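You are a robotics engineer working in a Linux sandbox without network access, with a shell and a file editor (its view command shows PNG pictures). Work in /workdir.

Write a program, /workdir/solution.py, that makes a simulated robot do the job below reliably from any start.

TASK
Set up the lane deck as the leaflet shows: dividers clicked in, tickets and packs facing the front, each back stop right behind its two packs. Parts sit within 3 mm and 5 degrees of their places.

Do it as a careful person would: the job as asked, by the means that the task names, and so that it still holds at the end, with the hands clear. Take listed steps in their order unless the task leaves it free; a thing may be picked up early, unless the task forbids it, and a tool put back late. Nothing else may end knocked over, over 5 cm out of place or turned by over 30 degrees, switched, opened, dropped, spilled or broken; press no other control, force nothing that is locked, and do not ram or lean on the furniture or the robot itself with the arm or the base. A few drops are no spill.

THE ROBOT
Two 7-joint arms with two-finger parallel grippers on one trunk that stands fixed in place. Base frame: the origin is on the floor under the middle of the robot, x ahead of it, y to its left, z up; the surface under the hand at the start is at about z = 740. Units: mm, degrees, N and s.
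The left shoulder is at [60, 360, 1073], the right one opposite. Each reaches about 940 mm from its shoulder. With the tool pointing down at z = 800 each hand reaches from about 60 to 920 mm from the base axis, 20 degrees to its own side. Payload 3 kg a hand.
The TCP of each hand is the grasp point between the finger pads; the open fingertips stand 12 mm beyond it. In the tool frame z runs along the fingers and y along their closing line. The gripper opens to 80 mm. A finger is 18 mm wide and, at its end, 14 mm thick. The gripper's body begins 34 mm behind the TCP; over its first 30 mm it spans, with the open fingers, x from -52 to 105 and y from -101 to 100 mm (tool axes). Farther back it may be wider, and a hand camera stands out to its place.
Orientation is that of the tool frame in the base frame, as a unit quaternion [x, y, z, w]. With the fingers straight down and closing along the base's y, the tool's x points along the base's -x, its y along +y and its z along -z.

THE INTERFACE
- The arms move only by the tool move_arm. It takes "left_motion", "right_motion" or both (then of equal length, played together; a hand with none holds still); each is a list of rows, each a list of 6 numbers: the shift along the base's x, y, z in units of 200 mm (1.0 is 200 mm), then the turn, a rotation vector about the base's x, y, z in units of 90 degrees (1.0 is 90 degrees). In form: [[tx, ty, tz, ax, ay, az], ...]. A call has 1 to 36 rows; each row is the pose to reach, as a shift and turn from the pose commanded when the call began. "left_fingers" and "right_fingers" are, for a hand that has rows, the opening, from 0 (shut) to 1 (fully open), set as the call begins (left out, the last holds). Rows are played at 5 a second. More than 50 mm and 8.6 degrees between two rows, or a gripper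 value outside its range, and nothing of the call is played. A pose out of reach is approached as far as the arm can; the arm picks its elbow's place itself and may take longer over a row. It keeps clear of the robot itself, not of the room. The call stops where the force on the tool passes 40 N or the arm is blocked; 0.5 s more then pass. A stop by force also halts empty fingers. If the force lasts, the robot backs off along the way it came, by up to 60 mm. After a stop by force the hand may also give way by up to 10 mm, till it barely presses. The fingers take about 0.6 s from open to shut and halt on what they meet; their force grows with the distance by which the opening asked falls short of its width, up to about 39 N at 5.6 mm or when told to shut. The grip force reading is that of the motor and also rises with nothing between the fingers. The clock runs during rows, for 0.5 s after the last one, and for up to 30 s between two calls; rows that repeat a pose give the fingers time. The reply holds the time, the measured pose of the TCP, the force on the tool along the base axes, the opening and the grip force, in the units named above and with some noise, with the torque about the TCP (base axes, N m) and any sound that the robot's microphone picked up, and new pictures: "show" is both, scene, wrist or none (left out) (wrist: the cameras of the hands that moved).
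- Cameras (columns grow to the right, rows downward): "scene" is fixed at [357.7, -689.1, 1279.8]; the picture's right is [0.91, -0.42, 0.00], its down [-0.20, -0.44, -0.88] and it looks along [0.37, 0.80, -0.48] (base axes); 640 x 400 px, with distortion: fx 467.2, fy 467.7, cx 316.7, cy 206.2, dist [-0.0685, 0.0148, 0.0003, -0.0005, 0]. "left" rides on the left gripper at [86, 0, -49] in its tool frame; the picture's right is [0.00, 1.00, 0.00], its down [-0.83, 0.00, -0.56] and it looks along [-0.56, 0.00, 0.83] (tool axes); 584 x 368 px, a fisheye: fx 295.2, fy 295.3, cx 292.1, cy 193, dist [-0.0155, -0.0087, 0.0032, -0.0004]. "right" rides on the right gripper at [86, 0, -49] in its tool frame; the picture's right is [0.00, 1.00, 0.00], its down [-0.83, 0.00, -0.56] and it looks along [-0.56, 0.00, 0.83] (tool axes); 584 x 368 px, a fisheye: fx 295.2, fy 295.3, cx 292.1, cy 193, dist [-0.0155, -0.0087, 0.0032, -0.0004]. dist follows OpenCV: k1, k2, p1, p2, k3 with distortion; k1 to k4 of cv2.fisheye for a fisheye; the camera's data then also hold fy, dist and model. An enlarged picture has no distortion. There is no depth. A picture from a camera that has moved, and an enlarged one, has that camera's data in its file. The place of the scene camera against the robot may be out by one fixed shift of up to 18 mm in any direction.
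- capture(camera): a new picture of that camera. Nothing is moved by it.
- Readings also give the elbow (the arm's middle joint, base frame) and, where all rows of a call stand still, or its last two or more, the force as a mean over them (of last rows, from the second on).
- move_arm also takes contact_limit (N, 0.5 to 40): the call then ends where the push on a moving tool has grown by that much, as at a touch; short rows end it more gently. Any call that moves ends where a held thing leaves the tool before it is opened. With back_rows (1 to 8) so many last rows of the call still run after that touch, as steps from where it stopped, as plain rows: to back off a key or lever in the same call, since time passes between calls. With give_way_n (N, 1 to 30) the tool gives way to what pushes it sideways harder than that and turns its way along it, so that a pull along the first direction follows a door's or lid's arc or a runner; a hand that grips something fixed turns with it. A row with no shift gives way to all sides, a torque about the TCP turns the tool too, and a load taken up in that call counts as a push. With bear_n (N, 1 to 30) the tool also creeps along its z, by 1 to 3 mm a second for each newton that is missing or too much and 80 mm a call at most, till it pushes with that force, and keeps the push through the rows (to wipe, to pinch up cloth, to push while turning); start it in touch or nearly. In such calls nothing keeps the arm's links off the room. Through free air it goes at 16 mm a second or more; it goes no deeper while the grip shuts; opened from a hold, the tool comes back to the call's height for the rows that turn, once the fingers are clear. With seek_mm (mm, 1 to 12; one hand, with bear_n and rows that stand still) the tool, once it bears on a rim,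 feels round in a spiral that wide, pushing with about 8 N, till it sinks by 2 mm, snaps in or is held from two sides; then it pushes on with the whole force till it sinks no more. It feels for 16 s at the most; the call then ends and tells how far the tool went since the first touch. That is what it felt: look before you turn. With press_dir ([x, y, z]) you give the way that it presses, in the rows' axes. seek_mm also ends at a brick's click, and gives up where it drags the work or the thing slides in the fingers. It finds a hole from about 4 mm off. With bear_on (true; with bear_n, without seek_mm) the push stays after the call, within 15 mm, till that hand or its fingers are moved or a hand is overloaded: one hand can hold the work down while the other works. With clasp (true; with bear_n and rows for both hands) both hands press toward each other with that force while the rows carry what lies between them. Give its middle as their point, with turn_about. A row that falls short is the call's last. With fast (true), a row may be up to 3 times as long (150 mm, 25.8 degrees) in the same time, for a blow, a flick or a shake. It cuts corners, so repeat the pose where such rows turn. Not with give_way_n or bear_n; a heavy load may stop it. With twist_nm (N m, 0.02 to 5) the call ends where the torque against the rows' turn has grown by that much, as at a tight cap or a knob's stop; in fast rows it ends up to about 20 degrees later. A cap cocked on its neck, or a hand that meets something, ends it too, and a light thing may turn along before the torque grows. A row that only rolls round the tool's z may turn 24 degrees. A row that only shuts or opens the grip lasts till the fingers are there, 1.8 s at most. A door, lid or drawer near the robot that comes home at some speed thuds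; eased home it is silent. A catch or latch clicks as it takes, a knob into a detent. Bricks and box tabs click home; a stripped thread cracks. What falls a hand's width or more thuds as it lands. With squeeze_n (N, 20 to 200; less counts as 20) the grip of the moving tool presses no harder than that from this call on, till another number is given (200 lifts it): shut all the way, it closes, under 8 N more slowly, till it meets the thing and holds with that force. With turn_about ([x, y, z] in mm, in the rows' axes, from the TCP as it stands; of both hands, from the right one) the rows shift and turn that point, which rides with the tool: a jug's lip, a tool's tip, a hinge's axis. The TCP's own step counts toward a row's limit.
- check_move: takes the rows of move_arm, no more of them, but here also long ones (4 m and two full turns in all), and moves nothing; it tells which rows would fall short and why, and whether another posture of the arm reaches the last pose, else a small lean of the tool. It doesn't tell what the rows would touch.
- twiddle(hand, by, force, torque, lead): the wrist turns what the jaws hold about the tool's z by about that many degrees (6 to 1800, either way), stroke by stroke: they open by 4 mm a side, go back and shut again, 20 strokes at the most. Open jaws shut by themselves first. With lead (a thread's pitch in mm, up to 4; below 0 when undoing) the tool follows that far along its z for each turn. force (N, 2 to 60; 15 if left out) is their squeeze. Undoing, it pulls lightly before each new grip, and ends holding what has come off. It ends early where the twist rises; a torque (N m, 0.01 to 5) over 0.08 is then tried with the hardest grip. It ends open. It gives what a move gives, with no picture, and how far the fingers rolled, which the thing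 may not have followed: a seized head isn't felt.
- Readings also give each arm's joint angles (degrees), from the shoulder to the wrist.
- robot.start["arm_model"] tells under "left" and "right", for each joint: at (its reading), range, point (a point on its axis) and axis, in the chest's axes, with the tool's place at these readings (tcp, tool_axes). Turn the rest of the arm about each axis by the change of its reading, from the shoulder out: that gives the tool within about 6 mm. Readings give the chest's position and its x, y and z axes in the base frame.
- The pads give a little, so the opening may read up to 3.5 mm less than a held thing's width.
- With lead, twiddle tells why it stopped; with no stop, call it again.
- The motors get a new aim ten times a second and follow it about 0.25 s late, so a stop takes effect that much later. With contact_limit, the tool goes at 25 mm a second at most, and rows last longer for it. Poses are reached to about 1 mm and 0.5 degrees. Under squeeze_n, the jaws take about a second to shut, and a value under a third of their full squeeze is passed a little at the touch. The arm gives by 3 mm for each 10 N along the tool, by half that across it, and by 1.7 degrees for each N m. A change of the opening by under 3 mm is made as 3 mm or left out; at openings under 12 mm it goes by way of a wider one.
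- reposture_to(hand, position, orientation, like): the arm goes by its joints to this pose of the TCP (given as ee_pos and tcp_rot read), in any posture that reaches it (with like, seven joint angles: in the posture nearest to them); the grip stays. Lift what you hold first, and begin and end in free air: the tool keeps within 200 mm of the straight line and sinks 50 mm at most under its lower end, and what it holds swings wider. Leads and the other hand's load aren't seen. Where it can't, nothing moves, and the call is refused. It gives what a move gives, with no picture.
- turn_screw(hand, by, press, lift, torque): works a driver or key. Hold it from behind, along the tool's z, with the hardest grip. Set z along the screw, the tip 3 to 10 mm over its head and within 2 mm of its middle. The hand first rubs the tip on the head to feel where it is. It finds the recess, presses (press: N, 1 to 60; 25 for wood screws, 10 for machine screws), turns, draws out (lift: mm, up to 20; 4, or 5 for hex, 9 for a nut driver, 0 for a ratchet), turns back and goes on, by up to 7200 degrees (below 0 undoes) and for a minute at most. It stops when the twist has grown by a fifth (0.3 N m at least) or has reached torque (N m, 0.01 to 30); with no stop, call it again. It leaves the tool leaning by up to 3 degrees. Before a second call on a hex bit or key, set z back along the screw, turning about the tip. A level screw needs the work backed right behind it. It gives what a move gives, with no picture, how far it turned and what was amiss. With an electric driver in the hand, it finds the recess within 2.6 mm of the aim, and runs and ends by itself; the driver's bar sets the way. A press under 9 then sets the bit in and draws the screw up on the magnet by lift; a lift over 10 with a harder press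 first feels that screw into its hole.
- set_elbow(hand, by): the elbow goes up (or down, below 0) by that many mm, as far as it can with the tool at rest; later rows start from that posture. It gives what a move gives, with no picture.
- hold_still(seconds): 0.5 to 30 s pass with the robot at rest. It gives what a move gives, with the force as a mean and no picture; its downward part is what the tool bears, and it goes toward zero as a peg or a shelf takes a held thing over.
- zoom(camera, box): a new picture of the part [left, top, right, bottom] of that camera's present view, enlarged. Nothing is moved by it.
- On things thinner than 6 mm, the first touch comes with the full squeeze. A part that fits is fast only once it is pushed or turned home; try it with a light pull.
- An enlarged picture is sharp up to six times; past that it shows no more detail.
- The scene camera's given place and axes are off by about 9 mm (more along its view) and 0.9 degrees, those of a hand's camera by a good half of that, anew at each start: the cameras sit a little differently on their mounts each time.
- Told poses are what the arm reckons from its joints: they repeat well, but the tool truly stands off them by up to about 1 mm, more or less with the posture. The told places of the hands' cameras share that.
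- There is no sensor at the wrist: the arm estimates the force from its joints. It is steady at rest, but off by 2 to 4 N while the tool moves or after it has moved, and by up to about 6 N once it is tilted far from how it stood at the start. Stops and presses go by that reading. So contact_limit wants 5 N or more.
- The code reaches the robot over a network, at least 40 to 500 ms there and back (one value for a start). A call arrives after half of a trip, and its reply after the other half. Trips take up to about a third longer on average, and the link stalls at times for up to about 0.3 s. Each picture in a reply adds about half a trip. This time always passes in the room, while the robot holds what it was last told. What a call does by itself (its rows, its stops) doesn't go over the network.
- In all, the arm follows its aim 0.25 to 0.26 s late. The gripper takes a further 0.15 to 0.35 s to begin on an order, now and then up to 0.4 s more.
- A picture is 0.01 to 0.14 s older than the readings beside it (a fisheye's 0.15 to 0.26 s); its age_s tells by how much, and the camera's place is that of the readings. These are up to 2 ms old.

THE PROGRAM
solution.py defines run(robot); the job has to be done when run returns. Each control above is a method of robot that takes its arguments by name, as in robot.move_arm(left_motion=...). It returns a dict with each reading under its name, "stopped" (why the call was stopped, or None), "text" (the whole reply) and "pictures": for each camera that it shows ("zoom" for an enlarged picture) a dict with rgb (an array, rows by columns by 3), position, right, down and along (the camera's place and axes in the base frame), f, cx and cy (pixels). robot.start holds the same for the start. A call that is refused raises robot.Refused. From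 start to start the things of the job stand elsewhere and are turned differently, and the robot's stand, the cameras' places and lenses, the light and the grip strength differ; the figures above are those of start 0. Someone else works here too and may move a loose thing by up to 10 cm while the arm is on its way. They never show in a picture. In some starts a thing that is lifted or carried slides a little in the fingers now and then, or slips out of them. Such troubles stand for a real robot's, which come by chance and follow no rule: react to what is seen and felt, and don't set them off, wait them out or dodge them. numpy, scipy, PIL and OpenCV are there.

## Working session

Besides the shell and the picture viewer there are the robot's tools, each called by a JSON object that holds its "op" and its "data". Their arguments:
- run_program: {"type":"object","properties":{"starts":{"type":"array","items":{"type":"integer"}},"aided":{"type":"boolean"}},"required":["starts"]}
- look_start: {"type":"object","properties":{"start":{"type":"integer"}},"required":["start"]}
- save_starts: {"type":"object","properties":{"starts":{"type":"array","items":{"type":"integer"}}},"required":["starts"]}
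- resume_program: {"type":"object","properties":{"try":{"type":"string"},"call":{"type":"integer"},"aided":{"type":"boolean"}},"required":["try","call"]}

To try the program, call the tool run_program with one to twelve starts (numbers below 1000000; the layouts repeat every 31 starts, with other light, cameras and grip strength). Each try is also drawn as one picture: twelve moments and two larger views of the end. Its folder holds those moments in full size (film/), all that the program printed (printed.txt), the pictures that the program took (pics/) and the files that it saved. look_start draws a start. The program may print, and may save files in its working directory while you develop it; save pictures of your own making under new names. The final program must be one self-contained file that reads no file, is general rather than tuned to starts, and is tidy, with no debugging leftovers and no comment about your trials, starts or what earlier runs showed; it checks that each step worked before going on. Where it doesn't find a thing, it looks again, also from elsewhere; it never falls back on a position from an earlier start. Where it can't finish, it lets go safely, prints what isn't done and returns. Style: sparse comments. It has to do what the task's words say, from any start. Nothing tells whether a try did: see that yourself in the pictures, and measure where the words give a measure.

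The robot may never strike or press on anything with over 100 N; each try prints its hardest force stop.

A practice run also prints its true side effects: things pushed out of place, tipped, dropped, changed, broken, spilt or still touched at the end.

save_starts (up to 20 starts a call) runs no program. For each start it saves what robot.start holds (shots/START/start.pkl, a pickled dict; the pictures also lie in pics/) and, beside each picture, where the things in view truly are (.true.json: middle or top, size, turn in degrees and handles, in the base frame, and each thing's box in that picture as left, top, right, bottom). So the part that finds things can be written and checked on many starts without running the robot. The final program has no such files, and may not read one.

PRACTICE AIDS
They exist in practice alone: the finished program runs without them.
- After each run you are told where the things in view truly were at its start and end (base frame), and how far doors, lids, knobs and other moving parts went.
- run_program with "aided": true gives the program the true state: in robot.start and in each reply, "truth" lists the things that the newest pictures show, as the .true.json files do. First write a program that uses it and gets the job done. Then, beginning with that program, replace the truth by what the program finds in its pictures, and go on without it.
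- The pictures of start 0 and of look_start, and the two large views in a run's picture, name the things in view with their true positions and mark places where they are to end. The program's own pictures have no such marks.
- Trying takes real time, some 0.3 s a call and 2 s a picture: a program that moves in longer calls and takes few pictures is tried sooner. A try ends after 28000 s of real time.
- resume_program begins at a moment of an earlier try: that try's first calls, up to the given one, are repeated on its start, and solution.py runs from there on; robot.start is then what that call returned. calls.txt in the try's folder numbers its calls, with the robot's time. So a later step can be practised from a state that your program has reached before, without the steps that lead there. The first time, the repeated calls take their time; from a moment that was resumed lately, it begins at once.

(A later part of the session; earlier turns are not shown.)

```bash
cd /workdir && wc -l src/*.py && cat src/a_core.py src/b1_shapes.py
```

```text
  121 src/a_core.py
  187 src/b1_shapes.py
  336 src/b2_view.py
  173 src/b3_search.py
  183 src/c_hand.py
   85 src/d_grips.py
  229 src/e_bench.py
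  633 src/f_job.py
 1947 total
"""Sets up the lane deck: dividers, price fences, two rows of packs, back stops."""
from collections import Counter
from functools import lru_cache
from itertools import product

import cv2
import numpy as np
from scipy.ndimage import gaussian_filter1d
from scipy.spatial import ConvexHull
from scipy.spatial.transform import Rotation

# Poses are 4x4 matrices in the base frame; mm, degrees, N.
X, Y, Z = np.eye(3)
FINGERS_DOWN = np.diag([-1.0, 1.0, -1.0, 1.0])
TIP = 12.0
TABLE_Z = 740.0


class Trouble(Exception):
    """A step did not work; near: where things may now lie otherwise than thought."""

    def __init__(self, text, near=None):
        super().__init__(text)
        self.near = near


def shift(x=0.0, y=0.0, z=0.0):
    T = np.eye(4)
    T[:3, 3] = x, y, z
    return T


def turn(x=0.0, y=0.0, z=0.0):
    T = np.eye(4)
    T[:3, :3] = cv2.Rodrigues(np.radians([x, y, z]))[0]
    return T


def frame(point, z, y):
    T = shift(*point)
    T[:3, :3] = np.c_[np.cross(y, z), y, z]
    return T


def twist(v):
    return shift(*v[:3]) @ turn(*v[3:6])


def inv(T):
    U = np.eye(4)
    U[:3, :3] = T[:3, :3].T
    U[:3, 3] = -T[:3, :3].T @ T[:3, 3]
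    return U


def carry(T, points):
    return np.asarray(points, float) @ T[:3, :3].T + T[:3, 3]


def rotvec(T):
    return Rotation.from_matrix(T[:3, :3]).as_rotvec(degrees=True)


def apart(A, B):
    return np.linalg.norm(A[:3, 3] - B[:3, 3]), np.linalg.norm(rotvec(inv(A) @ B))


def heading(v):
    return np.degrees(np.arctan2(v[1], v[0]))


def wrap(angle, middle=0.0):
    return (angle - middle + 180.0) % 360.0 - 180.0 + middle


def unit(v):
    return v / (np.linalg.norm(v, axis=-1, keepdims=True) + 1e-12)


def tool(point, yaw, pitch=0.0):
    """Fingers down; at yaw 0 the camera looks along +x, and pitch tips its view down."""
    return shift(*point) @ turn(z=yaw) @ turn(y=pitch) @ FINGERS_DOWN


def at_height(T, z):
    return shift(z=z - T[2, 3]) @ T


def solve(residuals, x, rounds=2):
    """Gauss-Newton; residuals(x) gives (measurements, priors), the former weighted robustly."""
    for _ in range(rounds):
        n = len(residuals(x)[0])
        r = np.concatenate(residuals(x))
        J = np.array([np.concatenate(residuals(x + 1e-3 * e)) - r for e in np.eye(len(x))]).T / 1e-3
        step, w = np.zeros(len(x)), np.ones(len(r))
        for softness in (8.0, 4.0, 2.0, 2.0):
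            w[:n] = 1.0 / (1.0 + ((r + J @ step)[:n] / softness) ** 2)
            step = np.linalg.solve(J.T @ (J * w[:, None]) + 1e-9 * np.eye(len(x)), -J.T @ (w * r))
        x = x + step
    return x


def told_pose(picture):
    T = shift(*picture["position"])
    u, _, vt = np.linalg.svd(np.array([picture["right"], picture["down"], picture["along"]], float).T)
    T[:3, :3] = u @ vt
    return T


def lens(picture, local):
    """Pixels of points given in the camera's own axes."""
    x, y, z = local[..., 0], local[..., 1], local[..., 2]
    if picture.get("model") == "fisheye":
        r = np.hypot(x, y) + 1e-9
        t = np.minimum(np.arctan2(r, z), 1.5)
        k = picture["dist"]
        s = t * (1 + t * t * (k[0] + t * t * (k[1] + t * t * (k[2] + t * t * k[3])))) / r
    else:
        s = 1.0 / np.maximum(z, 1.0)
    return np.stack([picture["cx"] + picture["f"] * x * s,
                     picture["cy"] + picture.get("fy", picture["f"]) * y * s], -1)


# ---------------------------------------------------------------- shapes

def box(x, y, z):
    return np.array([[a, b, c] for a in x for b in y for c in z], float)


def plate(half, thick, low, high, radii):
    """An upright plate along x whose two top corners are rounded."""
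    profile = [(-half, low), (half, low)]
    for side, r in zip((-1, 1), radii):
        profile += [(side * (half - r + r * np.cos(a)), high - r + r * np.sin(a))
                    for a in np.linspace(0, np.pi / 2, 5)]
    return np.array([[x, y, z] for x, z in profile for y in (-thick / 2, thick / 2)])


def mirrored(points):
    return np.unique([[a * x, b * y, z] for x, y, z in points for a in (-1, 1) for b in (-1, 1)], axis=0)


class Shape:
    """A union of convex pieces, with its edges cut into short lengths.

    rims: lines that stand in for the edges of the last piece, a thin sheet in the xz plane.
    """

    def __init__(self, *pieces, step=4.0, rims=()):
        self.pieces, self.planes = pieces, []
        edges = []

        def add(a, b, one, other):
            n = max(1, int(round(np.linalg.norm(b - a) / step)))
            edges.extend([*(a + (m + 0.5) * (b - a) / n), *(b - a) / n, *one, *other, number] for m in range(n))

        for number, points in enumerate(pieces):
            hull = ConvexHull(points)
            self.planes.append(np.unique(hull.equations.round(5), axis=0))
            for i, k in np.ndindex(hull.neighbors.shape) if points is not pieces[-1] or not rims else ():
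                one, other = hull.equations[[i, hull.neighbors[i, k]], :3]
                if hull.neighbors[i, k] > i and one @ other < 0.9999:
                    add(*points[np.delete(hull.simplices[i], k)], one, other)
        for rim in rims:
            for a, b in zip(rim, rim[1:]):
                out = 1e-4 * np.cross(Y, b - a)
                add(a, b, out + Y, out - Y)
        edges = np.array(edges)
        self.point, self.run, self.one, self.other = (edges[:, k:k + 3] for k in (0, 3, 6, 9))
        self.piece = edges[:, 12].astype(int)
        self.corners = np.vstack(pieces)
        self.middle = (self.corners.min(0) + self.corners.max(0)) / 2
        self.radius = np.linalg.norm(self.corners - self.middle, axis=1).max()
        self.skin = np.vstack([self.point, self.corners])

    def depth(self, points):
        """Distance of points from the shape (a lower bound); below zero inside."""
        return np.min([(points @ p[:, :3].T + p[:, 3]).max(1) for p in self.planes], axis=0)

    def crossed(self, eye, points, reach=1.0, grown=0.0, skip=None):
        """Whether the sight lines from the eye to reach times as far as the points meet the shape."""
        hit = np.zeros(len(points), bool)
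        for number, planes in enumerate(self.planes):
            height = planes[:, :3] @ eye + planes[:, 3] - grown
            if height.max() <= 0:
                continue
            rate = (points - eye) @ planes[:, :3].T
            t = -height / np.where(np.abs(rate) < 1e-9, 1e-9, rate)
            enter = np.where(rate < 0, t, 0.0).max(1)
            leave = np.where(rate >= 0, t, reach).min(1)
            hit |= (enter < np.minimum(leave, reach)) & (True if skip is None else skip != number)
        return hit


class Kind:
    """A sort of thing. Its frame: x along it, z up from its foot; its front looks along -y.

    rests: rolls about x at which it stays on a table. prints: white patches as (y, x, x, z, z).
    bridge: half the widest gap in its colour. bulk: the room that it takes up, if not its shape.
    """

    def __init__(self, name, shape, rests=(0,), rough=0.15, prints=(), bridge=0.0, bulk=None):
        self.name, self.shape, self.bulk = name, shape, bulk or shape
        self.rests, self.rough, self.prints, self.bridge = rests, rough, prints, bridge
        self.half, _, self.height = self.bulk.corners.max(0)
        inner = shape.point - shape.middle
        inner = np.vstack([inner - np.clip(inner, -2.0, 2.0), 0.5 * inner])
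        probes = [np.zeros(3)]
        while len(probes) < 28:
            probes.append(inner[np.linalg.norm(inner[:, None] - probes, axis=2).min(1).argmax()])
        self.probes = np.array(probes)


def pouch(*seals):
    """A pack with the wavy rims of its two seals, each given by its span of z and its x and y from the foot up."""
    rims = []
    for span, x, y in seals:
        rim, inward = np.c_[x, y, np.linspace(*span, len(x))], 5.0 * np.sign(x[0]) * X
        rim = np.vstack([rim[0] * [1, 0.6, 1] - inward, rim, rim[-1] * [1, 0.6, 1] - inward])
        rims.append(rim if x[0] > 0 else rim[::-1])
    return Shape(*PACK.shape.pieces, step=3.3, rims=rims)


DIVIDER = Kind("divider", Shape(box((-58.7, 58.7), (-7, 7), (0, 9.5)), plate(58.7, 3, 9.5, 51, (10, 20))), (0, 97, -97))
FENCE = Kind("price fence", Shape(box((-36, 36), (-2, 2), (0, 40))), (90,), prints=[(-2, -22, 22, 19, 34)], bridge=9.0)
STOP = Kind("back stop", Shape(plate(23, 3, 11, 84, (14, 14)), box((-15, 15), (-1.5, 1.5), (0, 11))), (90,))
PACK = Kind("pack", Shape(mirrored([(17.5, 4.5, 0), (17, 11.5, 8), (16, 11.3, 43.5), (16, 4.5, 54.5),
                                    (23.5, 8, 12), (23.5, 8, 45.5), (28, 1.5, 4.5), (27, 1.5, 47)]),
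                          box((-33.5, 33.5), (-0.8, 0.8), (0, 56))), (0, 90), rough=0.9,
            prints=[(-11.5, -20, 20, 27, 47), (-11.5, 8, 20, 10, 20), (11.5, -20, -2, 9, 23)], bridge=11.0,
            bulk=Shape(box((-36, 36), (-13, 13), (0, 56))))
POUCHES = {
    "green": pouch(((-0.3, 55.6), (-35.7, -32.8, -34.1, -34.6, -32.5, -34.2, -37), (1.3, 0.8, -2, -1.4, 1.4, 0.7, -2)),
                   ((-0.2, 53.9), (33.2, 34.7, 33, 32.3, 33.5, 34.5, 33.3), (2.4, 1.6, -1.4, -0.3, 1.8, 2.2, -0.7))),
    "orange": pouch(((-0.5, 54.2), (-34.7, -32.8, -34.3, -33.6, -31.6, -34.3, -36.2), (1.7, 3, 2.4, 4.6, 8.2, 7.2, 0)),
                    ((-1, 55.8), (33.2, 34, 34.3, 31.2, 33.2, 34.9, 33.5), (5.3, 7.4, 2.2, -1, 2.6, 5, 3.3))),
    "violet": pouch(((-0.5, 55), (-33.6, -33.9, -34.5, -32.5, -32.5, -35.3, -34.3), (3, -0.5, -1.6, 1.6, 3.5, 1.2, 1)),
                    ((-0.4, 54), (35.9, 35, 32, 33, 34.7, 32.9, 34.3), (1.2, -1.6, -2.1, 0.5, 0.6, -2.3, -1.3)))}
RACK = Kind("rack", Shape(box((-94.5, 94.5), (-56, 56), (0, 16)), step=6.0), rough=0.4, bridge=28.0)
RACK_SLOTS = [(x, y, 6.0) for x in (-46.0, 64.0) for y in (-40.0, 0.0, 40.0)]
LEAFLET = Kind("leaflet", Shape(np.array([[x, y, z] for x in (-212, 212) for y, z in ((0, 0), (143, 264), (143, 0))]),
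                                step=12.0), rough=0.8)
TABLE = (Shape(box((200, 1100), (-800, 1200), (700, TABLE_Z)), step=400.0), np.eye(4))

# The deck's frame: x to the back, y to the left, z up from the floor of its lanes.
DECK_HEIGHT = 28.0
DECK = Shape(box((-61, 66), (-136, 136), (-DECK_HEIGHT, -0.5)), box((-75, -61), (-136, 136), (-DECK_HEIGHT, 3.5)),
             step=8.0)
GROOVES = (-120.0, -40.0, 40.0, 120.0)
LANES = {"green": 80.0, "orange": 0.0, "violet": -80.0}
FENCE_X, PACK_X, STOP_X = -68.0, (-46.0, -18.0), 0.0


def hole_rims():
    """Rims of the deck's holes: point, run, and direction away from the hole."""
    holes = [(0.0, y, -0.4, 59.8, 7.5) for y in GROOVES]
    for y in LANES.values():
        holes += [(STOP_X, y, -0.4, 2.25, 15.55), (STOP_X + 28, y, -0.4, 2.25, 15.55), (FENCE_X, y, 3.6, 2.75, 36.7)]
    rims = []
    for x, y, z, *halves in holes:
        for axis in (0, 1):
            out, run = np.eye(3)[axis], np.eye(3)[1 - axis]
            span = max(halves[1 - axis] - 1.5, 1.0)
            n = int(np.ceil(span / 5.0))
            for side in ((1,) if halves[axis] > 50 else (-1, 1)):
                for k in range(n):
                    point = [x, y, z] + side * halves[axis] * out + ((2 * k + 1) / n - 1) * span * run
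                    rims.append([*point, *(2 * span / n * run), *(side * out)])
    return np.array(rims)


RIMS = hole_rims()
LEAFLET_EDGE = np.array([[x, 0, 0, 10, 0, 0, 0, 1, 0] for x in range(-205, 206, 10)], float)


@lru_cache(maxsize=None)
def gripper(gap):
    """The hand in its tool frame."""
    pieces = [box((-20, 20), (-101, 101), (-105, -34)), box((-50, 50), (-50, 50), (-230, -95)),
              box((82, 118), (-17, 17), (-76, -33)), box((20, 82), (-8, 8), (-110, -55)),
              box((-54, -20), (-17, 17), (-95, -42))]
    for side in (-1, 1):
        inner = side * gap / 2
        pad = box((-9, 9), (inner, inner + side * 14.5), (-7, TIP))
        shank = np.vstack([box((-9, 9), (inner + side * 6, inner + side * 14.5), (-7,)),
                           box((-11, 11), (inner + side * 14, inner + side * 27), (-24, -34))])
        pieces += [pad, shank]
    return Shape(*pieces, step=6.0)


def clearance(solid, others, enough=30.0):
    """Least distance from a solid, a (shape, pose) pair, to the others; below zero where they overlap."""
    shape, back = solid[0], inv(solid[1])
    for other, pose in others:
        T = back @ pose
        if shape.depth(carry(T, other.middle[None]))[0] - other.radius < enough:
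            enough = min(enough, shape.depth(carry(T, other.skin)).min(), other.depth(carry(inv(T), shape.skin)).min())
    return enough


def hidden(eye, points, solids, grown=1.0):
    hit = np.zeros(len(points), bool)
    for shape, pose in solids:
        back = inv(pose)
        start, ends = carry(back, eye), carry(back, points)
        if np.linalg.norm(np.cross(unit(ends - start), shape.middle - start), axis=1).min(initial=1e9) < shape.radius:
            hit |= shape.crossed(start, ends, 0.995, grown)
    return hit
```

```bash
cd /workdir && cat src/b2_view.py
```

```text
# ---------------------------------------------------------------- seeing

# Hue from, hue to, least and most saturation.
TINTS = {"blue": (208, 247, 0.33, 1.0), "violet": (249, 300, 0.25, 1.0), "green": (80, 160, 0.24, 1.0),
         "orange": (8, 31, 0.36, 1.0), "deep orange": (8, 28.5, 0.55, 1.0), "wood": (27.5, 44, 0.25, 0.66)}


class Thing:
    """odds: what speaks for each of its flips, against the way round that it is taken to be."""

    def __init__(self, kind, colour, pose, odds=(0.0, 0.0, 0.0, 0.0)):
        self.kind, self.colour, self.pose, self.odds = kind, colour, pose, odds
        self.place, self.clicked = None, False

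    @property
    def sure(self):
        return not self.kind.prints or max(self.odds[1:]) < -0.25

    @property
    def tint(self):
        return "deep orange" if self.kind is FENCE and self.colour == "orange" else self.colour

    @property
    def solid(self):
        return POUCHES[self.colour] if self.kind is PACK else self.kind.shape, self.pose

    @property
    def bulk(self):
        return self.kind.bulk, self.pose

    @property
    def middle(self):
        return carry(self.pose, self.kind.shape.middle)

    @property
    def upright(self):
        return self.pose[2, 2] > 0.9

    def corners(self, margin=0.0):
        points = carry(self.pose, self.kind.shape.corners)
        return (points[:, None] + box(*[(-margin, margin)] * 3)).reshape(-1, 3)

    def moved(self, pose):
        return Thing(self.kind, self.colour, pose, self.odds)

    def flips(self):
        """The thing, and the three half turns of it that fill the same room."""
        middle = shift(*self.kind.shape.middle)
        return [self.moved(self.pose @ middle @ turn(*axis) @ inv(middle))
                for axis in ((0, 0, 0), (0, 0, 180), (180, 0, 0), (0, 180, 0))]

    def ways(self):
        """The half turns that count as the same."""
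        return self.flips()[:2] if self.kind is STOP else [self]

    def stood(self):
        """The same, set straight on its foot if it leans only a little."""
        if self.pose[2, 2] < 0.99:
            return self
        return self.moved(shift(*self.pose[:3, 3]) @ turn(z=heading(self.pose[:, 0])))

    def clamped(self):
        """Of a thing given in the tool frame: the same, squarely between the pads."""
        side = self.pose[:3, np.abs(self.pose[1, :3]).argmax()]
        thing = self.moved(turn(*np.degrees(np.cross(side, np.sign(side[1]) * Y))) @ self.pose)
        return self.moved(shift(y=-thing.middle[1]) @ thing.pose)

    def lowered(self, floor):
        return self.moved(shift(z=floor - self.corners()[:, 2].min()) @ self.pose)

    def __str__(self):
        return f"{self.colour} {self.kind.name}" if self.colour in LANES else self.kind.name


class View:
    """A picture from a hand's camera; hands lists the grippers' solids at that moment."""

    def __init__(self, picture, hand, hands=()):
        self.picture, self.hand, self.hands = picture, hand, list(hands)
        self.told = told_pose(picture)
        self.nudge = np.zeros(6)
        self.size = np.array(picture["rgb"].shape[1::-1])
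        rgb = cv2.GaussianBlur(picture["rgb"].astype(np.float32), (0, 0), 0.7)
        few = rgb[::4, ::4].reshape(-1, 3)
        plain = few[(np.ptp(few, axis=1) < 0.2 * few.max(1)) & (few.max(1) > 50) & (few.max(1) < 235)]
        grey = np.median(plain, axis=0) if len(plain) > 300 else np.ones(3)
        self.rgb = rgb * (grey.mean() / grey).astype(np.float32)
        self.masks = {}

    @property
    def pose(self):
        return self.told @ twist(self.hand.skew + self.nudge)

    def project(self, points):
        return lens(self.picture, carry(inv(self.pose), points))

    def shows(self, points, border=3.0):
        uv = self.project(points)
        inside = ((uv > border) & (uv < self.size - 1 - border)).all(-1)
        ahead = unit(carry(inv(self.pose), points))[..., 2]
        return inside & (ahead > (0.56 if self.picture.get("model") == "fisheye" else 0.2))

    def sample(self, image, points):
        uv = self.project(points).astype(np.float32)
        flat = uv.reshape(len(uv), -1, 2)
        values = cv2.remap(image, flat[..., 0], flat[..., 1], cv2.INTER_LINEAR, borderMode=cv2.BORDER_REPLICATE)
        return values.reshape(uv.shape[:-1] + image.shape[2:])

    def scale(self, points):
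        """Pixels for each mm at these points."""
        local = carry(inv(self.pose), points)
        far = np.linalg.norm(local, axis=-1) if self.picture.get("model") == "fisheye" else local[..., 2]
        return self.picture["f"] / np.maximum(far, 10.0)

    def hidden(self, points, solids, grown=1.0):
        return hidden(self.pose[:3, 3], points, [*solids, *self.hands], grown)

    def mask(self, tint):
        if tint not in self.masks:
            h, s, v = cv2.split(cv2.cvtColor(self.rgb / 255, cv2.COLOR_RGB2HSV))
            if tint == "white":
                floor = cv2.medianBlur(cv2.resize(np.uint8(np.clip(v, 0, 1) * 255), None, fx=0.25, fy=0.25), 45)
                found = (s < 0.2) & (v * 255 > 1.13 * cv2.resize(floor, tuple(self.size)))
            elif tint == "pale":
                found = s < 0.25
            else:
                low, high, pale, deep = TINTS[tint]
                found = (h > low) & (h < high) & (s > pale) & (s <= deep) & (s * v > 0.045)
            self.masks[tint] = found.astype(np.float32)
        return self.masks[tint]

    def paint(self, solid):
        image = np.zeros(self.size[::-1], np.uint8)
        shape, pose = solid
        for number, piece in enumerate(shape.pieces):
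            points = carry(pose, np.vstack([piece, shape.point[shape.piece == number]]))
            if carry(inv(self.pose), points)[:, 2].min() > 10.0:
                uv = np.clip(self.project(points), -2e3, 2e3)
                cv2.fillConvexPoly(image, cv2.convexHull(np.int32(uv * 8)), 1, shift=3)
        return image > 0

    def edges(self, points, runs, outs, reach, tint):
        """Seeks the picture's edges beside model edges.

        Gives for each the normal of the plane through the camera and the edge found (camera axes),
        whether one was found, and whether the tint covers both sides, which hides it.
        """
        across = unit(np.cross(runs, points - self.pose[:3, 3]))
        across *= np.where((across * outs).sum(1) < 0, -1.0, 1.0)[:, None]
        scale = self.scale(points)
        pitch = np.maximum(reach / 16.0, 0.35 / scale)
        steps = np.arange(-24, 25)[None, :] * pitch[:, None]
        grid = (points[:, None, None] + steps[:, :, None, None] * across[:, None, None]
                + np.linspace(-0.4, 0.4, 5)[None, None, :, None] * runs[:, None, None])
        blur = max(1.0, 0.8 / np.median(pitch * scale))
        slope = gaussian_filter1d(self.sample(self.rgb, grid).mean(2), blur, axis=1, order=1)
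        strength = slope.mean(2) if tint == "hole" else np.sqrt((slope ** 2).mean(2))
        score, merged = strength * blur, np.zeros(len(points), bool)
        if tint in TINTS or tint == "white":
            share = self.sample(self.mask(tint), grid).mean(2)
            fall = -gaussian_filter1d(share, 2 * blur, axis=1, order=1) * 5 * blur
            score = score * np.clip(fall, 0, 1) * (fall > 0.3)
            merged = share[:, 16:40].mean(1) > 0.9
        limit = np.maximum(reach, 2.5 / scale)[:, None]
        score = np.where(np.abs(steps) <= limit, score * (1 - 0.4 * (steps / limit) ** 2), 0.0)
        rows = np.arange(len(points))
        best = score[:, 3:-3].argmax(1) + 3
        found = score[rows, best] > 1.5
        best += strength[rows[:, None], best[:, None] + np.arange(-2, 3)].argmax(1) - 2
        a, b, c = (strength[rows, best + k] for k in (-1, 0, 1))
        found &= (b >= a) & (b >= c)
        offset = steps[rows, best] + pitch * np.clip(0.5 * (a - c) / (a - 2 * b + c - 1e-9), -1, 1)
        back = inv(self.pose)
        normal = unit(np.cross(runs @ back[:3, :3].T, carry(back, points + offset[:, None] * across)))
        return normal, found, merged


def outline(view, thing, solids, creases=False):
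    """The model edges of a thing that should show in a view."""
    shape, pose = thing.solid
    eye = carry(inv(pose), view.pose[:3, 3])
    sight = unit(eye - shape.point)
    one, other = (sight * shape.one).sum(1), (sight * shape.other).sum(1)
    keep = (one > 0) != (other > 0)
    if creases:
        keep |= (one > 0.15) & (other > 0.15) & ((shape.one * shape.other).sum(1) < 0.5)
    keep &= np.linalg.norm(np.cross(unit(shape.run), sight), axis=1) > 0.25
    x, y, z = shape.point.T
    for side, left, right, low, high in thing.kind.prints if thing.kind is PACK else ():
        keep &= ~((y / side > 0.5) & (x > left - 6) & (x < right + 6) & (z > low - 2) & (z < high + 2))
    index = np.nonzero(keep)[0]
    index = index[~shape.crossed(eye, shape.point[index], 2.0, 0.05, shape.piece[index])]
    points = carry(pose, shape.point[index])
    return index[view.shows(points) & ~view.hidden(points, solids)]


def measure(thing, views, solids, reach, tint):
    """For each view: model points, planes that they should lie in, spread, and edges in view."""
    shape, turned = thing.solid[0], thing.pose[:3, :3].T
    rough = np.where(shape.piece == 1, min(thing.kind.rough, 0.4), thing.kind.rough)
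    marks = []
    for view in views:
        index = outline(view, thing, solids, creases=tint is None)
        if len(index):
            points = carry(thing.pose, shape.point[index])
            outs = (shape.one[index] + shape.other[index]) @ turned
            normal, found, merged = view.edges(points, shape.run[index] @ turned, outs, reach, tint)
            spread = np.hypot(rough[index], 0.4 / view.scale(points))
            marks.append((inv(view.pose), shape.point[index][found], normal[found], spread[found],
                          (found | ~merged).sum()))
    return marks


def misfit(marks, pose):
    return np.concatenate([np.zeros(0)] + [(carry(back @ pose, points) * normal).sum(1) / spread
                                           for back, points, normal, spread, _ in marks])


def fit(thing, views, freedom, reaches, solids=(), pivot=None):
    """Fits a thing's outline to the views; gives it, and the share of its outline that matches.

    freedom: spread of shifts and turns along the axes of pivot (by default, the base's at its middle).
    A plate that stands in a slot may always lean.
    """
    tint = None if thing.kind is STOP else thing.tint
    if pivot is None and thing.kind in (FENCE, STOP) and thing.upright:
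        pivot, freedom = thing.stood().pose @ shift(z=5.0), np.maximum(freedom, (0, 0, 0, 3.0, 0, 0))
    pivot = shift(*thing.middle) if pivot is None else pivot
    local, freedom = inv(pivot) @ thing.pose, np.array(freedom, float)
    x, marks = np.zeros(6), []
    for reach in reaches:
        marks = measure(thing, views, solids, reach, tint)
        if sum(len(mark[1]) for mark in marks) < 6:
            return thing, 0.0
        loose = max(1.0, reach / (8 * np.median(np.concatenate([mark[3] for mark in marks]))))
        x = solve(lambda v: (misfit(marks, pivot @ twist(v) @ local) / loose, 2 * v / freedom), x, 1)
        thing = thing.moved(pivot @ twist(x) @ local)
    matched = np.exp(-0.5 * (misfit(marks, thing.pose) / 3.0) ** 2).sum()
    return thing, matched / max(sum(mark[4] for mark in marks), 15)


def spot(views, pose, marks, span, yaws=(0.0,), solids=()):
    """Slides and turns a pattern of dark-to-light edges over its plane; gives the best pose and its match."""
    cell, best = 2.0, (0.0, pose)
    n = (np.array(span) / cell).astype(int)
    sides = [np.rint((marks[:, :2] + side * 2.0 * marks[:, 6:8]) / cell).astype(int) for side in (-1, 1)]
    edge = np.abs(sides).max((0, 1))
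    xs, ys = (np.arange(-m, m + 1) * cell for m in n + edge)
    lights = [np.log(view.rgb.mean(2) + 8) for view in views]
    free = [~view.hidden(carry(pose, marks[:, :3]), solids) if solids else np.ones(len(marks), bool) for view in views]
    for yaw in yaws:
        frame, score = pose @ turn(z=yaw), np.zeros(2 * n + 1, np.float32)
        for z in np.unique(marks[:, 2]):
            cells = carry(frame, np.stack(np.meshgrid(xs, ys, [z], indexing="ij"), -1)[:, :, 0])
            for view, light, usable in zip(views, lights, free):
                plan = np.where(view.shows(cells), view.sample(light, cells), np.nan)
                for k in np.nonzero(usable & (marks[:, 2] == z))[0]:
                    dark, bright = (plan[i:i + len(score), j:j + score.shape[1]] for i, j in (s[k] + edge for s in sides))
                    score += np.fmin(np.fmax(bright - dark, 0.0), 0.25)
        match = score.max() / (0.25 * max(np.sum(free), 10))
        if match > best[0]:
            best = (match, frame @ shift(*(np.unravel_index(score.argmax(), score.shape) - n) * cell))
    return best[1], best[0]


def rim_marks(view, deck, reach, solids, anchors=()):
    """Deck points found in a view, the planes that they should lie in, their spread, and the edges in view.

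    Besides the holes' rims these are the outlines of anchors, the places where dividers sit fast.
    """
    fast = [place.moved(deck @ place.pose) for place in anchors]
    marks, count = [(np.zeros((0, 3)), np.zeros((0, 3)), np.zeros(0))], 0
    for place, thing in zip(anchors, fast):
        screens = [*solids, (DECK, deck), *(other.solid for other in fast if other is not thing)]
        for _, points, normal, spread, shown in measure(thing, [view], screens, reach, thing.tint):
            marks.append((carry(place.pose, points[::3]), normal[::3], 1.5 * spread[::3]))
            count += (shown + 2) // 3
    points = carry(deck, RIMS[:, :3])
    rims = RIMS[view.shows(points) & ~view.hidden(points, [*solids, *(thing.solid for thing in fast)], 2.0)]
    if len(rims):
        points, turned = carry(deck, rims[:, :3]), deck[:3, :3].T
        normal, found, _ = view.edges(points, rims[:, 3:6] @ turned, rims[:, 6:9] @ turned, reach, "hole")
        marks.append((rims[found, :3], normal[found], np.hypot(0.15, 0.3 / view.scale(points[found]))))
    return *map(np.concatenate, zip(*marks)), count + len(rims)


def rim_misfit(camera, deck, marks):
    return (carry(inv(camera) @ deck, marks[0]) * marks[1]).sum(1) / marks[2]


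SKEW = np.array([4.0, 4.0, 4.0, 0.5, 0.5, 0.5])
WOBBLE = np.array([0.3, 0.3, 0.3, 0.05, 0.05, 0.05])


def register(views, deck, reaches, solids=(), anchors=(), loose=(3.0, 3.0, 0.01, 1.0), wobble=WOBBLE, hands=()):
    """Fits the deck's pose, each view's own small error and, for the given hands, the camera's mounting.

    Gives the deck's pose and the share of the rims in view that match.
    """
    first = 4 + 6 * len(hands)
    spread = np.r_[loose, np.tile(SKEW, len(hands)), np.tile(wobble, len(views))]
    x = np.r_[np.zeros(4), np.ravel([hand.skew for hand in hands]), np.ravel([view.nudge for view in views])]

    def apply(v):
        for hand, skew in zip(hands, v[4:first].reshape(-1, 6)):
            hand.skew = skew
        for view, nudge in zip(views, v[first:].reshape(-1, 6)):
            view.nudge = nudge
        return deck @ shift(*v[:3]) @ turn(z=v[3])

    def errors(v):
        pose = apply(v)
        return np.concatenate([rim_misfit(view.pose, pose, mark) for view, mark in zip(views, marks)])

    for reach in reaches:
        pose = apply(x)
        marks = [rim_marks(view, pose, reach, solids, anchors) for view in views]
        x = solve(lambda v: (errors(v) / max(1.0, reach / 1.2), 2 * v / spread), x, 2)
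    return apply(x), (np.abs(errors(x)) < 3.5).sum() / max(sum(mark[3] for mark in marks), 20)


def calibrate(views, deck):
    """Finds the deck's pose together with the mounting errors of the cameras that took the views."""
    good = []
    for view in views:
        seen = spot([view], deck, RIMS, (30, 30), (-3, -1.5, 0, 1.5, 3))[0]
        error = inv(view.pose) @ deck @ inv(seen) @ view.pose
        view.nudge = np.r_[error[:3, 3], rotvec(error)]
        if register([view], deck, (4, 2.5, 1.5, 1.2), loose=[0.01] * 4, wobble=4 * SKEW)[1] > 0.75:
            good.append(view)
    hands = list({view.hand for view in views})
    if any(sum(view.hand is hand for view in good) < 3 for hand in hands):
        raise Trouble("the deck's holes do not show in the pictures")
    return register(good, deck, (1.2, 1.2), loose=(30.0, 30.0, 0.7, 10.0), hands=hands)[0]
```

```bash
cd /workdir && cat src/b3_search.py src/c_hand.py
```

```text
# ---------------------------------------------------------------- searching

LEVEL = (12.0, 12.0, 0.01, 0.01, 0.01, 12.0)
FREE = (12.0, 12.0, 12.0, 15.0, 15.0, 15.0)


def distances(mask):
    return cv2.distanceTransform(np.uint8(~mask), cv2.DIST_L2, 3)


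def opened(mask, reach):
    """A mask without its thin strokes."""
    return distances(distances(~mask) > reach) <= reach


def best_views(thing, views):
    """The views that show a thing, without the distant ones."""
    views = sorted((view for view in views if view.shows(thing.corners()).mean() > 0.5),
                   key=lambda view: -view.scale(thing.middle))
    return views[:3] + [view for view in views[3:] if view.scale(thing.middle) > 0.8 * views[0].scale(thing.middle)]


def patches(view, thing, scale):
    """Where a thing's tint shows, with the prints on it filled in."""
    mask = view.mask(thing.tint) > 0
    return mask | ~opened(~mask, thing.kind.bridge * scale) if thing.kind.bridge else mask


def filled(thing, views, solids):
    """The share of a thing's body that shows its tint; a stop need only be pale."""
    points, shown = carry(thing.pose, thing.kind.probes + thing.kind.shape.middle), []
    for view in views:
        mask = view.mask("pale") if thing.kind is STOP else patches(view, thing, view.scale(thing.middle))
        shown += list(view.sample(np.float32(mask), points)[view.shows(points) & ~view.hidden(points, solids)])
    return sum(shown) / max(len(shown), 8)


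def print_match(thing, views, solids):
    """How well the white prints lie where they should, from -1 to 1."""
    kind, total, weights = thing.kind, 0.0, 0.0
    x, z = np.mgrid[-18:18.1:2.0, 0.2 * kind.height:0.82 * kind.height:2.0].reshape(2, -1)
    for view in views if kind.prints else ():
        facing = unit(carry(inv(thing.pose), view.pose[:3, 3]) - kind.shape.middle)[1]
        y = np.sign(facing) * abs(kind.prints[0][0])
        points = carry(thing.pose, np.c_[x, np.full(len(x), y), z])
        seen = view.shows(points) & ~view.hidden(points, solids)
        due = np.any([(side == y) & (x >= a) & (x <= b) & (z >= c) & (z <= d) for side, a, b, c, d in kind.prints], 0)
        plain = view.sample(np.float32(opened(view.mask(thing.colour) > 0, 0.9 * view.scale(thing.middle))), points)
        weight = max(abs(facing) - 0.25, 0.0) ** 2 * min(view.scale(thing.middle), 1.5) * seen / len(x)
        total += weight @ (2 * np.abs(plain - due) - 1)
        weights += weight.sum()
    return total / max(weights, 0.05)


def fit_any_way(thing, views, freedom, reaches, solids, pivot=None):
    """As fit, for that half turn of the thing which these views and the earlier ones speak for."""
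    fits = [fit(flip, views, freedom, reaches, solids, pivot) for flip in thing.flips()]
    standing = 0.0 if pivot is not None else 0.1 if thing.kind is PACK else 0.3
    odds = np.add(thing.odds, [support + print_match(flip, views, solids) + standing * flip.upright
                               for flip, support in fits])
    best = odds.argmax()
    thing, support = fits[best]
    thing.odds = np.maximum(odds - odds[best], -0.6)[np.arange(4) ^ best]
    return thing, support


def best_fit(fitter, guesses, *args):
    """Fits the first guess, and the others too if it matches only in part."""
    thing, support = fitter(guesses[0], *args)
    if support > 0.85 or len(guesses) == 1:
        return thing, support
    other = max((fitter(guess, *args) for guess in guesses[1:]), key=lambda entry: entry[1])
    return other if other[1] > support + 0.1 else (thing, support)


def overlap(one, other):
    points = carry(inv(other.pose) @ one.pose, one.kind.probes + one.kind.shape.middle)
    return (other.kind.shape.depth(points) < 1.0).mean() > 0.2


def alike(one, other):
    turned = np.abs(np.diag(inv(one.pose) @ other.pose)).min() < np.cos(np.radians(5.0))
    return np.linalg.norm(one.middle - other.middle) < 3.5 and not turned


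class Hull:
    """For each cell of a box of room, how well all views agree that a tint is there."""

    CELL = 4.0

    def __init__(self, views, low, high):
        self.views, self.low = views, np.array(low, float)
        axes = [np.arange(a, b, self.CELL, dtype=np.float32) for a, b in zip(low, high)]
        cells = np.stack(np.meshgrid(*axes, indexing="ij"), -1)
        self.shape = cells.shape[:3]
        cells = cells.reshape(len(cells), -1, 3)
        self.maps = [np.where(view.shows(cells)[..., None], view.project(cells), -9).astype(np.float32)
                     for view in views]
        self.count = np.maximum(2.0, sum(uv[..., 0] > 0 for uv in self.maps))

    def agreement(self, sort, known):
        total = 0.0
        for view, uv in zip(self.views, self.maps):
            scale = view.scale(view.pose[:3, 3] + view.pose[:3, 2] * (TABLE_Z - view.pose[2, 3]) / view.pose[2, 2])
            image = np.clip(1.0 - distances(patches(view, sort, scale)) / (3.0 * scale), -2.0, 1.0).astype(np.float32)
            for other in ("blue", *LANES):
                image[(view.mask(other) > 0) & (image < -0.3)] = -0.3
            for solid in [thing.solid for thing in known] + view.hands:
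                image[view.paint(solid)] = 0.0
            total = total + cv2.remap(image, uv, None, cv2.INTER_LINEAR)
        return (total / self.count).reshape(self.shape).astype(np.float32)

    def guesses(self, sort, known, floor, most):
        """Poses that lie within the tint: resting on the floor, or any at all if floor is None."""
        kind, volume = sort.kind, self.agreement(sort, known)
        if floor is None:
            turns = [turn(z=yaw) @ turn(x=roll) @ turn(y=pitch) for roll in range(0, 180, 15)
                     for yaw in range(0, 180, 12) for pitch in range(0, 180, 30)]
        else:
            turns = [turn(z=yaw) @ turn(x=roll) for roll in kind.rests for yaw in range(0, 180, 5)]
        margin = int(np.linalg.norm(kind.probes, axis=1).max() / self.CELL) + 2
        padded = np.pad(volume, margin, constant_values=-1.0)
        padded[:, :, margin - 1] = padded[:, :, margin]
        strides = np.array(padded.strides) // padded.itemsize
        cells = np.argwhere(volume > max(0.25, np.partition(volume.ravel(), -4000)[-4000] if floor is None else 0))
        found = []
        for T in turns:
            pose, some = T @ shift(*-kind.shape.middle), cells
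            if floor is not None:
                pose = sort.moved(pose).lowered(floor).pose
                some = cells[cells[:, 2] == round((carry(pose, kind.shape.middle)[2] - self.low[2]) / self.CELL)]
            steps = np.rint(carry(T, kind.probes) / self.CELL).astype(int) @ strides
            score = padded.ravel()[((some + margin) @ strides)[:, None] + steps].mean(1)
            found += [(score[i], self.low + some[i] * self.CELL, T, pose)
                      for i in np.argsort(-score)[:3 if floor is None else 40]]
        chosen = []
        for score, middle, T, pose in sorted(found, key=lambda entry: -entry[0]):
            if score < 0.15 or len(chosen) == most:
                break
            if all(np.linalg.norm(middle - at) > (50 if kind is RACK else 14) or np.abs(np.diag(T.T @ U)).min() < 0.94 for at, U, _ in chosen):
                chosen.append((middle, T, sort.moved(shift(*middle * [1, 1, floor is None]) @ pose)))
        return [thing for _, _, thing in chosen]

    def seek(self, sort, known, fixed, wanted, floors, hints=()):
        """Finds up to the wanted number of things of a sort besides the known ones; fixed solids may hide them.

        floors: heights that they may rest on, or None for any pose. hints: where some of them were before.
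        """
        found = []
        while len(found) < wanted:
            solids = [thing.solid for thing in known + found] + fixed
            guesses = [(guess, FREE if floor is None else LEVEL) for floor in floors for guess in
                       self.guesses(sort, known + found, floor, 20 if floor is None else 4 + 3 * (wanted - len(found)))]
            guesses += [(sort.moved(hint.pose @ turn(x=lean)), FREE) for hint in hints for lean in (-30, -15, 0, 15, 30)]
            tried = []
            for guess, freedom in guesses:
                views = best_views(guess, self.views)
                fitter = fit_any_way if sort.kind is PACK or sort.kind is DIVIDER and freedom is FREE else fit
                thing, support = fitter(guess, views, freedom, (8, 5, 3), solids)
                support *= filled(thing, views, solids)
                if support > 0.3 and clearance(thing.solid, solids + [TABLE]) > -7.5 and not (
                        freedom is FREE and any(way is LEVEL and alike(thing, other) for _, other, _, way in tried)):
                    tried.append((support + 0.08 * (freedom is LEVEL), thing, views, freedom))
            before = len(found)
            for rating, thing, views, freedom in sorted(tried, key=lambda entry: -entry[0]):
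                if len(found) < wanted and not any(overlap(thing, other) for other in known + found):
                    if len(found) == before or rating > 0.7:
                        found.append(fit_any_way(thing, views, freedom, (4, 2), solids)[0])
            if len(found) == before:
                break
        return found


# ---------------------------------------------------------------- hands

UPPER_ARM, LOWER_ARM, ELBOW_KINK, WRIST_OFFSET, WRIST_BACK = 326.6, 392.8, 12.1, 88.0, 207.0
FOREARM = Shape(box((-55, 55), (-55, 55), (-55, 400)), step=25.0)


def forearm(wrist, elbow):
    along = unit(elbow - wrist)
    return FOREARM, frame(wrist, along, unit(np.cross(along, [0.1, 1, 0])))


class Posture:
    """How an arm stands at a tool pose, with its elbow up.

    spare: how far it stays short of its full stretch. swivel, bend, roll: the wrist's three joints,
    the last from the middle of its range. margin: the least leeway in any of these.
    """

    def __init__(self, shoulder, T):
        z, flange = T[:3, 2], carry(T, [0, 0, -WRIST_BACK])
        way = flange - shoulder
        self.spare = UPPER_ARM + LOWER_ARM - np.hypot(np.linalg.norm(way - way @ z * z) - WRIST_OFFSET, way @ z)
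        out = unit(way - way @ z * z)
        for _ in range(3):
            way = flange - WRIST_OFFSET * out - shoulder
            span, side = np.linalg.norm(way), unit(np.cross(Z, way))
            dip = np.arccos(np.clip((span ** 2 + LOWER_ARM ** 2 - UPPER_ARM ** 2) / (2 * span * LOWER_ARM), -1, 1))
            line, along = (np.cos(a) * way / span + np.sin(a) * np.cross(side, way / span)
                           for a in (dip, dip + np.radians(ELBOW_KINK)))
            out = unit(along - along @ z * z)
        self.forearm = forearm(flange, shoulder + way - LOWER_ARM * line)
        hinge = np.cross(out, z)
        self.swivel = heading([hinge @ side, np.cross(side, hinge) @ along])
        self.bend = np.degrees(np.arccos(along @ z))
        self.roll = wrap(heading([-T[:3, 0] @ out, -T[:3, 0] @ hinge]) + 45.0 * np.sign(shoulder[1]))
        self.margin = min(self.spare - 10.0, 158.0 - abs(self.roll), 2.0 * (self.bend - 10.0), 125.0 - abs(self.swivel))


class Hand:
    """One arm with its gripper and camera. held: what it holds, with its pose in the tool frame."""

    def __init__(self, robot, side):
        self.robot, self.side = robot, side
        self.sign = 1.0 if side == "left" else -1.0
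        self.snapped = False
        self.read(robot.start)
        self.optics = robot.start["pictures"][side]
        self.mount = inv(self.pose) @ told_pose(self.optics)
        self.skew = np.zeros(6)
        self.shoulder = np.add(robot.start["chest position"], robot.start["arm_model"][side]["point"][0])
        self.home = tool((410, 470 * self.sign, 1050), -30 * self.sign)
        self.other = self.held = self.width = None

    def read(self, reply):
        self.reply = reply
        self.pose = shift(*reply[self.side + "_ee_pos"])
        self.pose[:3, :3] = Rotation.from_quat(reply[self.side + "_tcp_rot"]).as_matrix()
        self.gap, self.joints = reply[self.side + "_finger_gap"], reply[self.side + "_joint angles"]
        self.force = reply[self.side + "_contact_force"]
        self.snapped |= "snap" in str(reply.get("heard"))

    @property
    def load(self):
        return self.held and self.held.moved(self.pose @ self.held.pose)

    @property
    def solid(self):
        return gripper(round(self.gap)), self.pose

    @property
    def arm(self):
        return [self.solid, forearm(carry(self.pose, [0, 0, -WRIST_BACK]), np.array(self.reply[self.side + "_elbow"]))]

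    def posture(self, T):
        return Posture(self.shoulder, T)

    def spare(self, T):
        return self.posture(T).spare

    def strain(self, *poses):
        """A penalty for poses near the arm's limits or far on the other arm's side; infinite beyond the limits."""
        across = max(0.0, -self.sign * poses[0][1, 3] - 170.0) / 20.0
        return across + max(max(0.0, 15.0 - arm.margin) / 8.0 + (abs(arm.roll) / 130.0) ** 3 if arm.margin > 0 else np.inf
                            for arm in map(self.posture, poses))

    def path(self, start, goal, step):
        """Poses along a straight line; the tool turns the way round that the wrist allows."""
        a, b = (heading([T[1, 1] - T[0, 0], -T[1, 0] - T[0, 1]]) for T in (start, goal))
        b = wrap(b, a + self.posture(goal).roll - self.posture(start).roll)
        lean_a, lean_b = rotvec(start @ inv(tool(0 * X, a))), rotvec(goal @ inv(tool(0 * X, b)))
        way = goal[:3, 3] - start[:3, 3]
        n = int(max(1, np.ceil(np.linalg.norm(way) / step),
                    np.ceil((abs(b - a) + np.linalg.norm(lean_b - lean_a)) / min(8.0, step / 3))))
        return [shift(*start[:3, 3] + s * way) @ turn(*lean_a + s * (lean_b - lean_a)) @ tool(0 * X, a + s * (b - a))
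                for s in (np.r_[0.4 / n, np.arange(1, n) / n, 1 - 0.4 / n, 1.0] if n > 1 else [1.0])]

    def play(self, poses, opening=None, **options):
        """One call of move_arm; gives the reason why it stopped, if it did."""
        options[self.side + "_motion"] = [np.r_[(T[:3, 3] - self.pose[:3, 3]) / 200.0,
                                                rotvec(T @ inv(self.pose)) / 90.0].tolist() for T in poses]
        if opening is not None:
            options[self.side + "_fingers"] = float(np.clip(opening / 80.0, 0.0, 1.0))
        self.read(self.robot.move_arm(**options))
        if self.held and ("left the tool" in (self.reply["stopped"] or "") or not self.grips(self.width)):
            lost, self.held = self.load, None
            raise Trouble(f"the {lost} slipped out of the {self.side} hand", lost.middle)
        return self.reply["stopped"]

    def move(self, *goals, step=40.0, **options):
        poses = []
        for goal in goals:
            poses += self.path(poses[-1] if poses else self.pose, goal, step) + [goal]
        while poses:
            n = 1
            while n < min(36, len(poses)) and apart(self.pose, poses[n])[1] < 130.0:
                n += 1
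            stopped = self.play(poses[:n], **options)
            if stopped or apart(self.pose, poses[n - 1])[0] > 25.0:
                return stopped or "fell short"
            poses = poses[n:]
        return None

    def lift_elbow(self):
        """The elbow sags sideways as the arm moves about; raising it keeps the shoulder off its limits."""
        before = np.inf
        while 15.0 < abs(self.joints[2]) < before - 5.0:
            before = abs(self.joints[2])
            self.read(self.robot.set_elbow(hand=self.side, by=300))

    @property
    def wound(self):
        return abs(self.joints[2]) > 70.0 or abs(self.joints[4]) > 140.0 or self.joints[5] < 0.0

    def unwind(self):
        """Takes the hand up and home, with the arm in its usual posture."""
        self.move(at_height(self.pose, max(self.pose[2, 3], TABLE_Z + 270.0)), step=28.0)
        if self.pose[2, 3] > TABLE_Z + 230.0:
            self.read(self.robot.reposture_to(hand=self.side, position=self.home[:3, 3].tolist(),
                                              orientation=Rotation.from_matrix(self.home[:3, :3]).as_quat().tolist(),
                                              like=self.robot.start[self.side + "_joint angles"]))

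    def creep(self, *goals, limit=8.0):
        """A slow move that ends at a touch; gives by how much it stayed short."""
        self.move(*goals, step=5.0, contact_limit=limit)
        return apart(self.pose, goals[-1])[0]

    def grips(self, width):
        return max(1.0, width - 4.5) < self.gap < width + 3.0

    def open(self, opening):
        self.held = None
        for _ in range(3):
            if abs(self.gap - opening) > 2.0:
                self.play([self.pose] * 3, opening=opening, squeeze_n=200)

    def shut(self, squeeze):
        self.play([self.pose] * 6, opening=0.0, squeeze_n=squeeze)
        for _ in range(3):
            before = self.gap
            self.play([self.pose])
            if before - self.gap < 0.4:
                break

    def viewpoint(self, target, distance, yaw, slant):
        """Tool pose whose camera faces the target, slant degrees off the vertical."""
        along = (tool((0, 0, 0), 0.0) @ self.mount)[:3, 2]
        T = tool((0, 0, 0), yaw, np.degrees(np.arctan2(along[0], -along[2])) - slant)
        camera = T @ self.mount
        return shift(*(np.asarray(target) - distance * camera[:3, 2] - camera[:3, 3])) @ T

    def look(self, points=None):
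        """A whole picture, or an enlarged one that takes in the given points."""
        if points is None:
            picture = self.robot.capture(camera=self.side)["pictures"][self.side]
        else:
            height, width = self.optics["rgb"].shape[:2]
            uv = lens(self.optics, carry(inv(self.pose @ self.mount @ twist(self.skew)), points))
            low = np.clip(uv.min(0) - 6, 0, [width - 40, height - 40])
            high = np.clip(uv.max(0) + 6, low + 40, [width, height])
            picture = self.robot.zoom(camera=self.side, box=[int(v) for v in (*low, *high)])["pictures"]["zoom"]
        return View(picture, self, [self.solid, self.other.solid])
```

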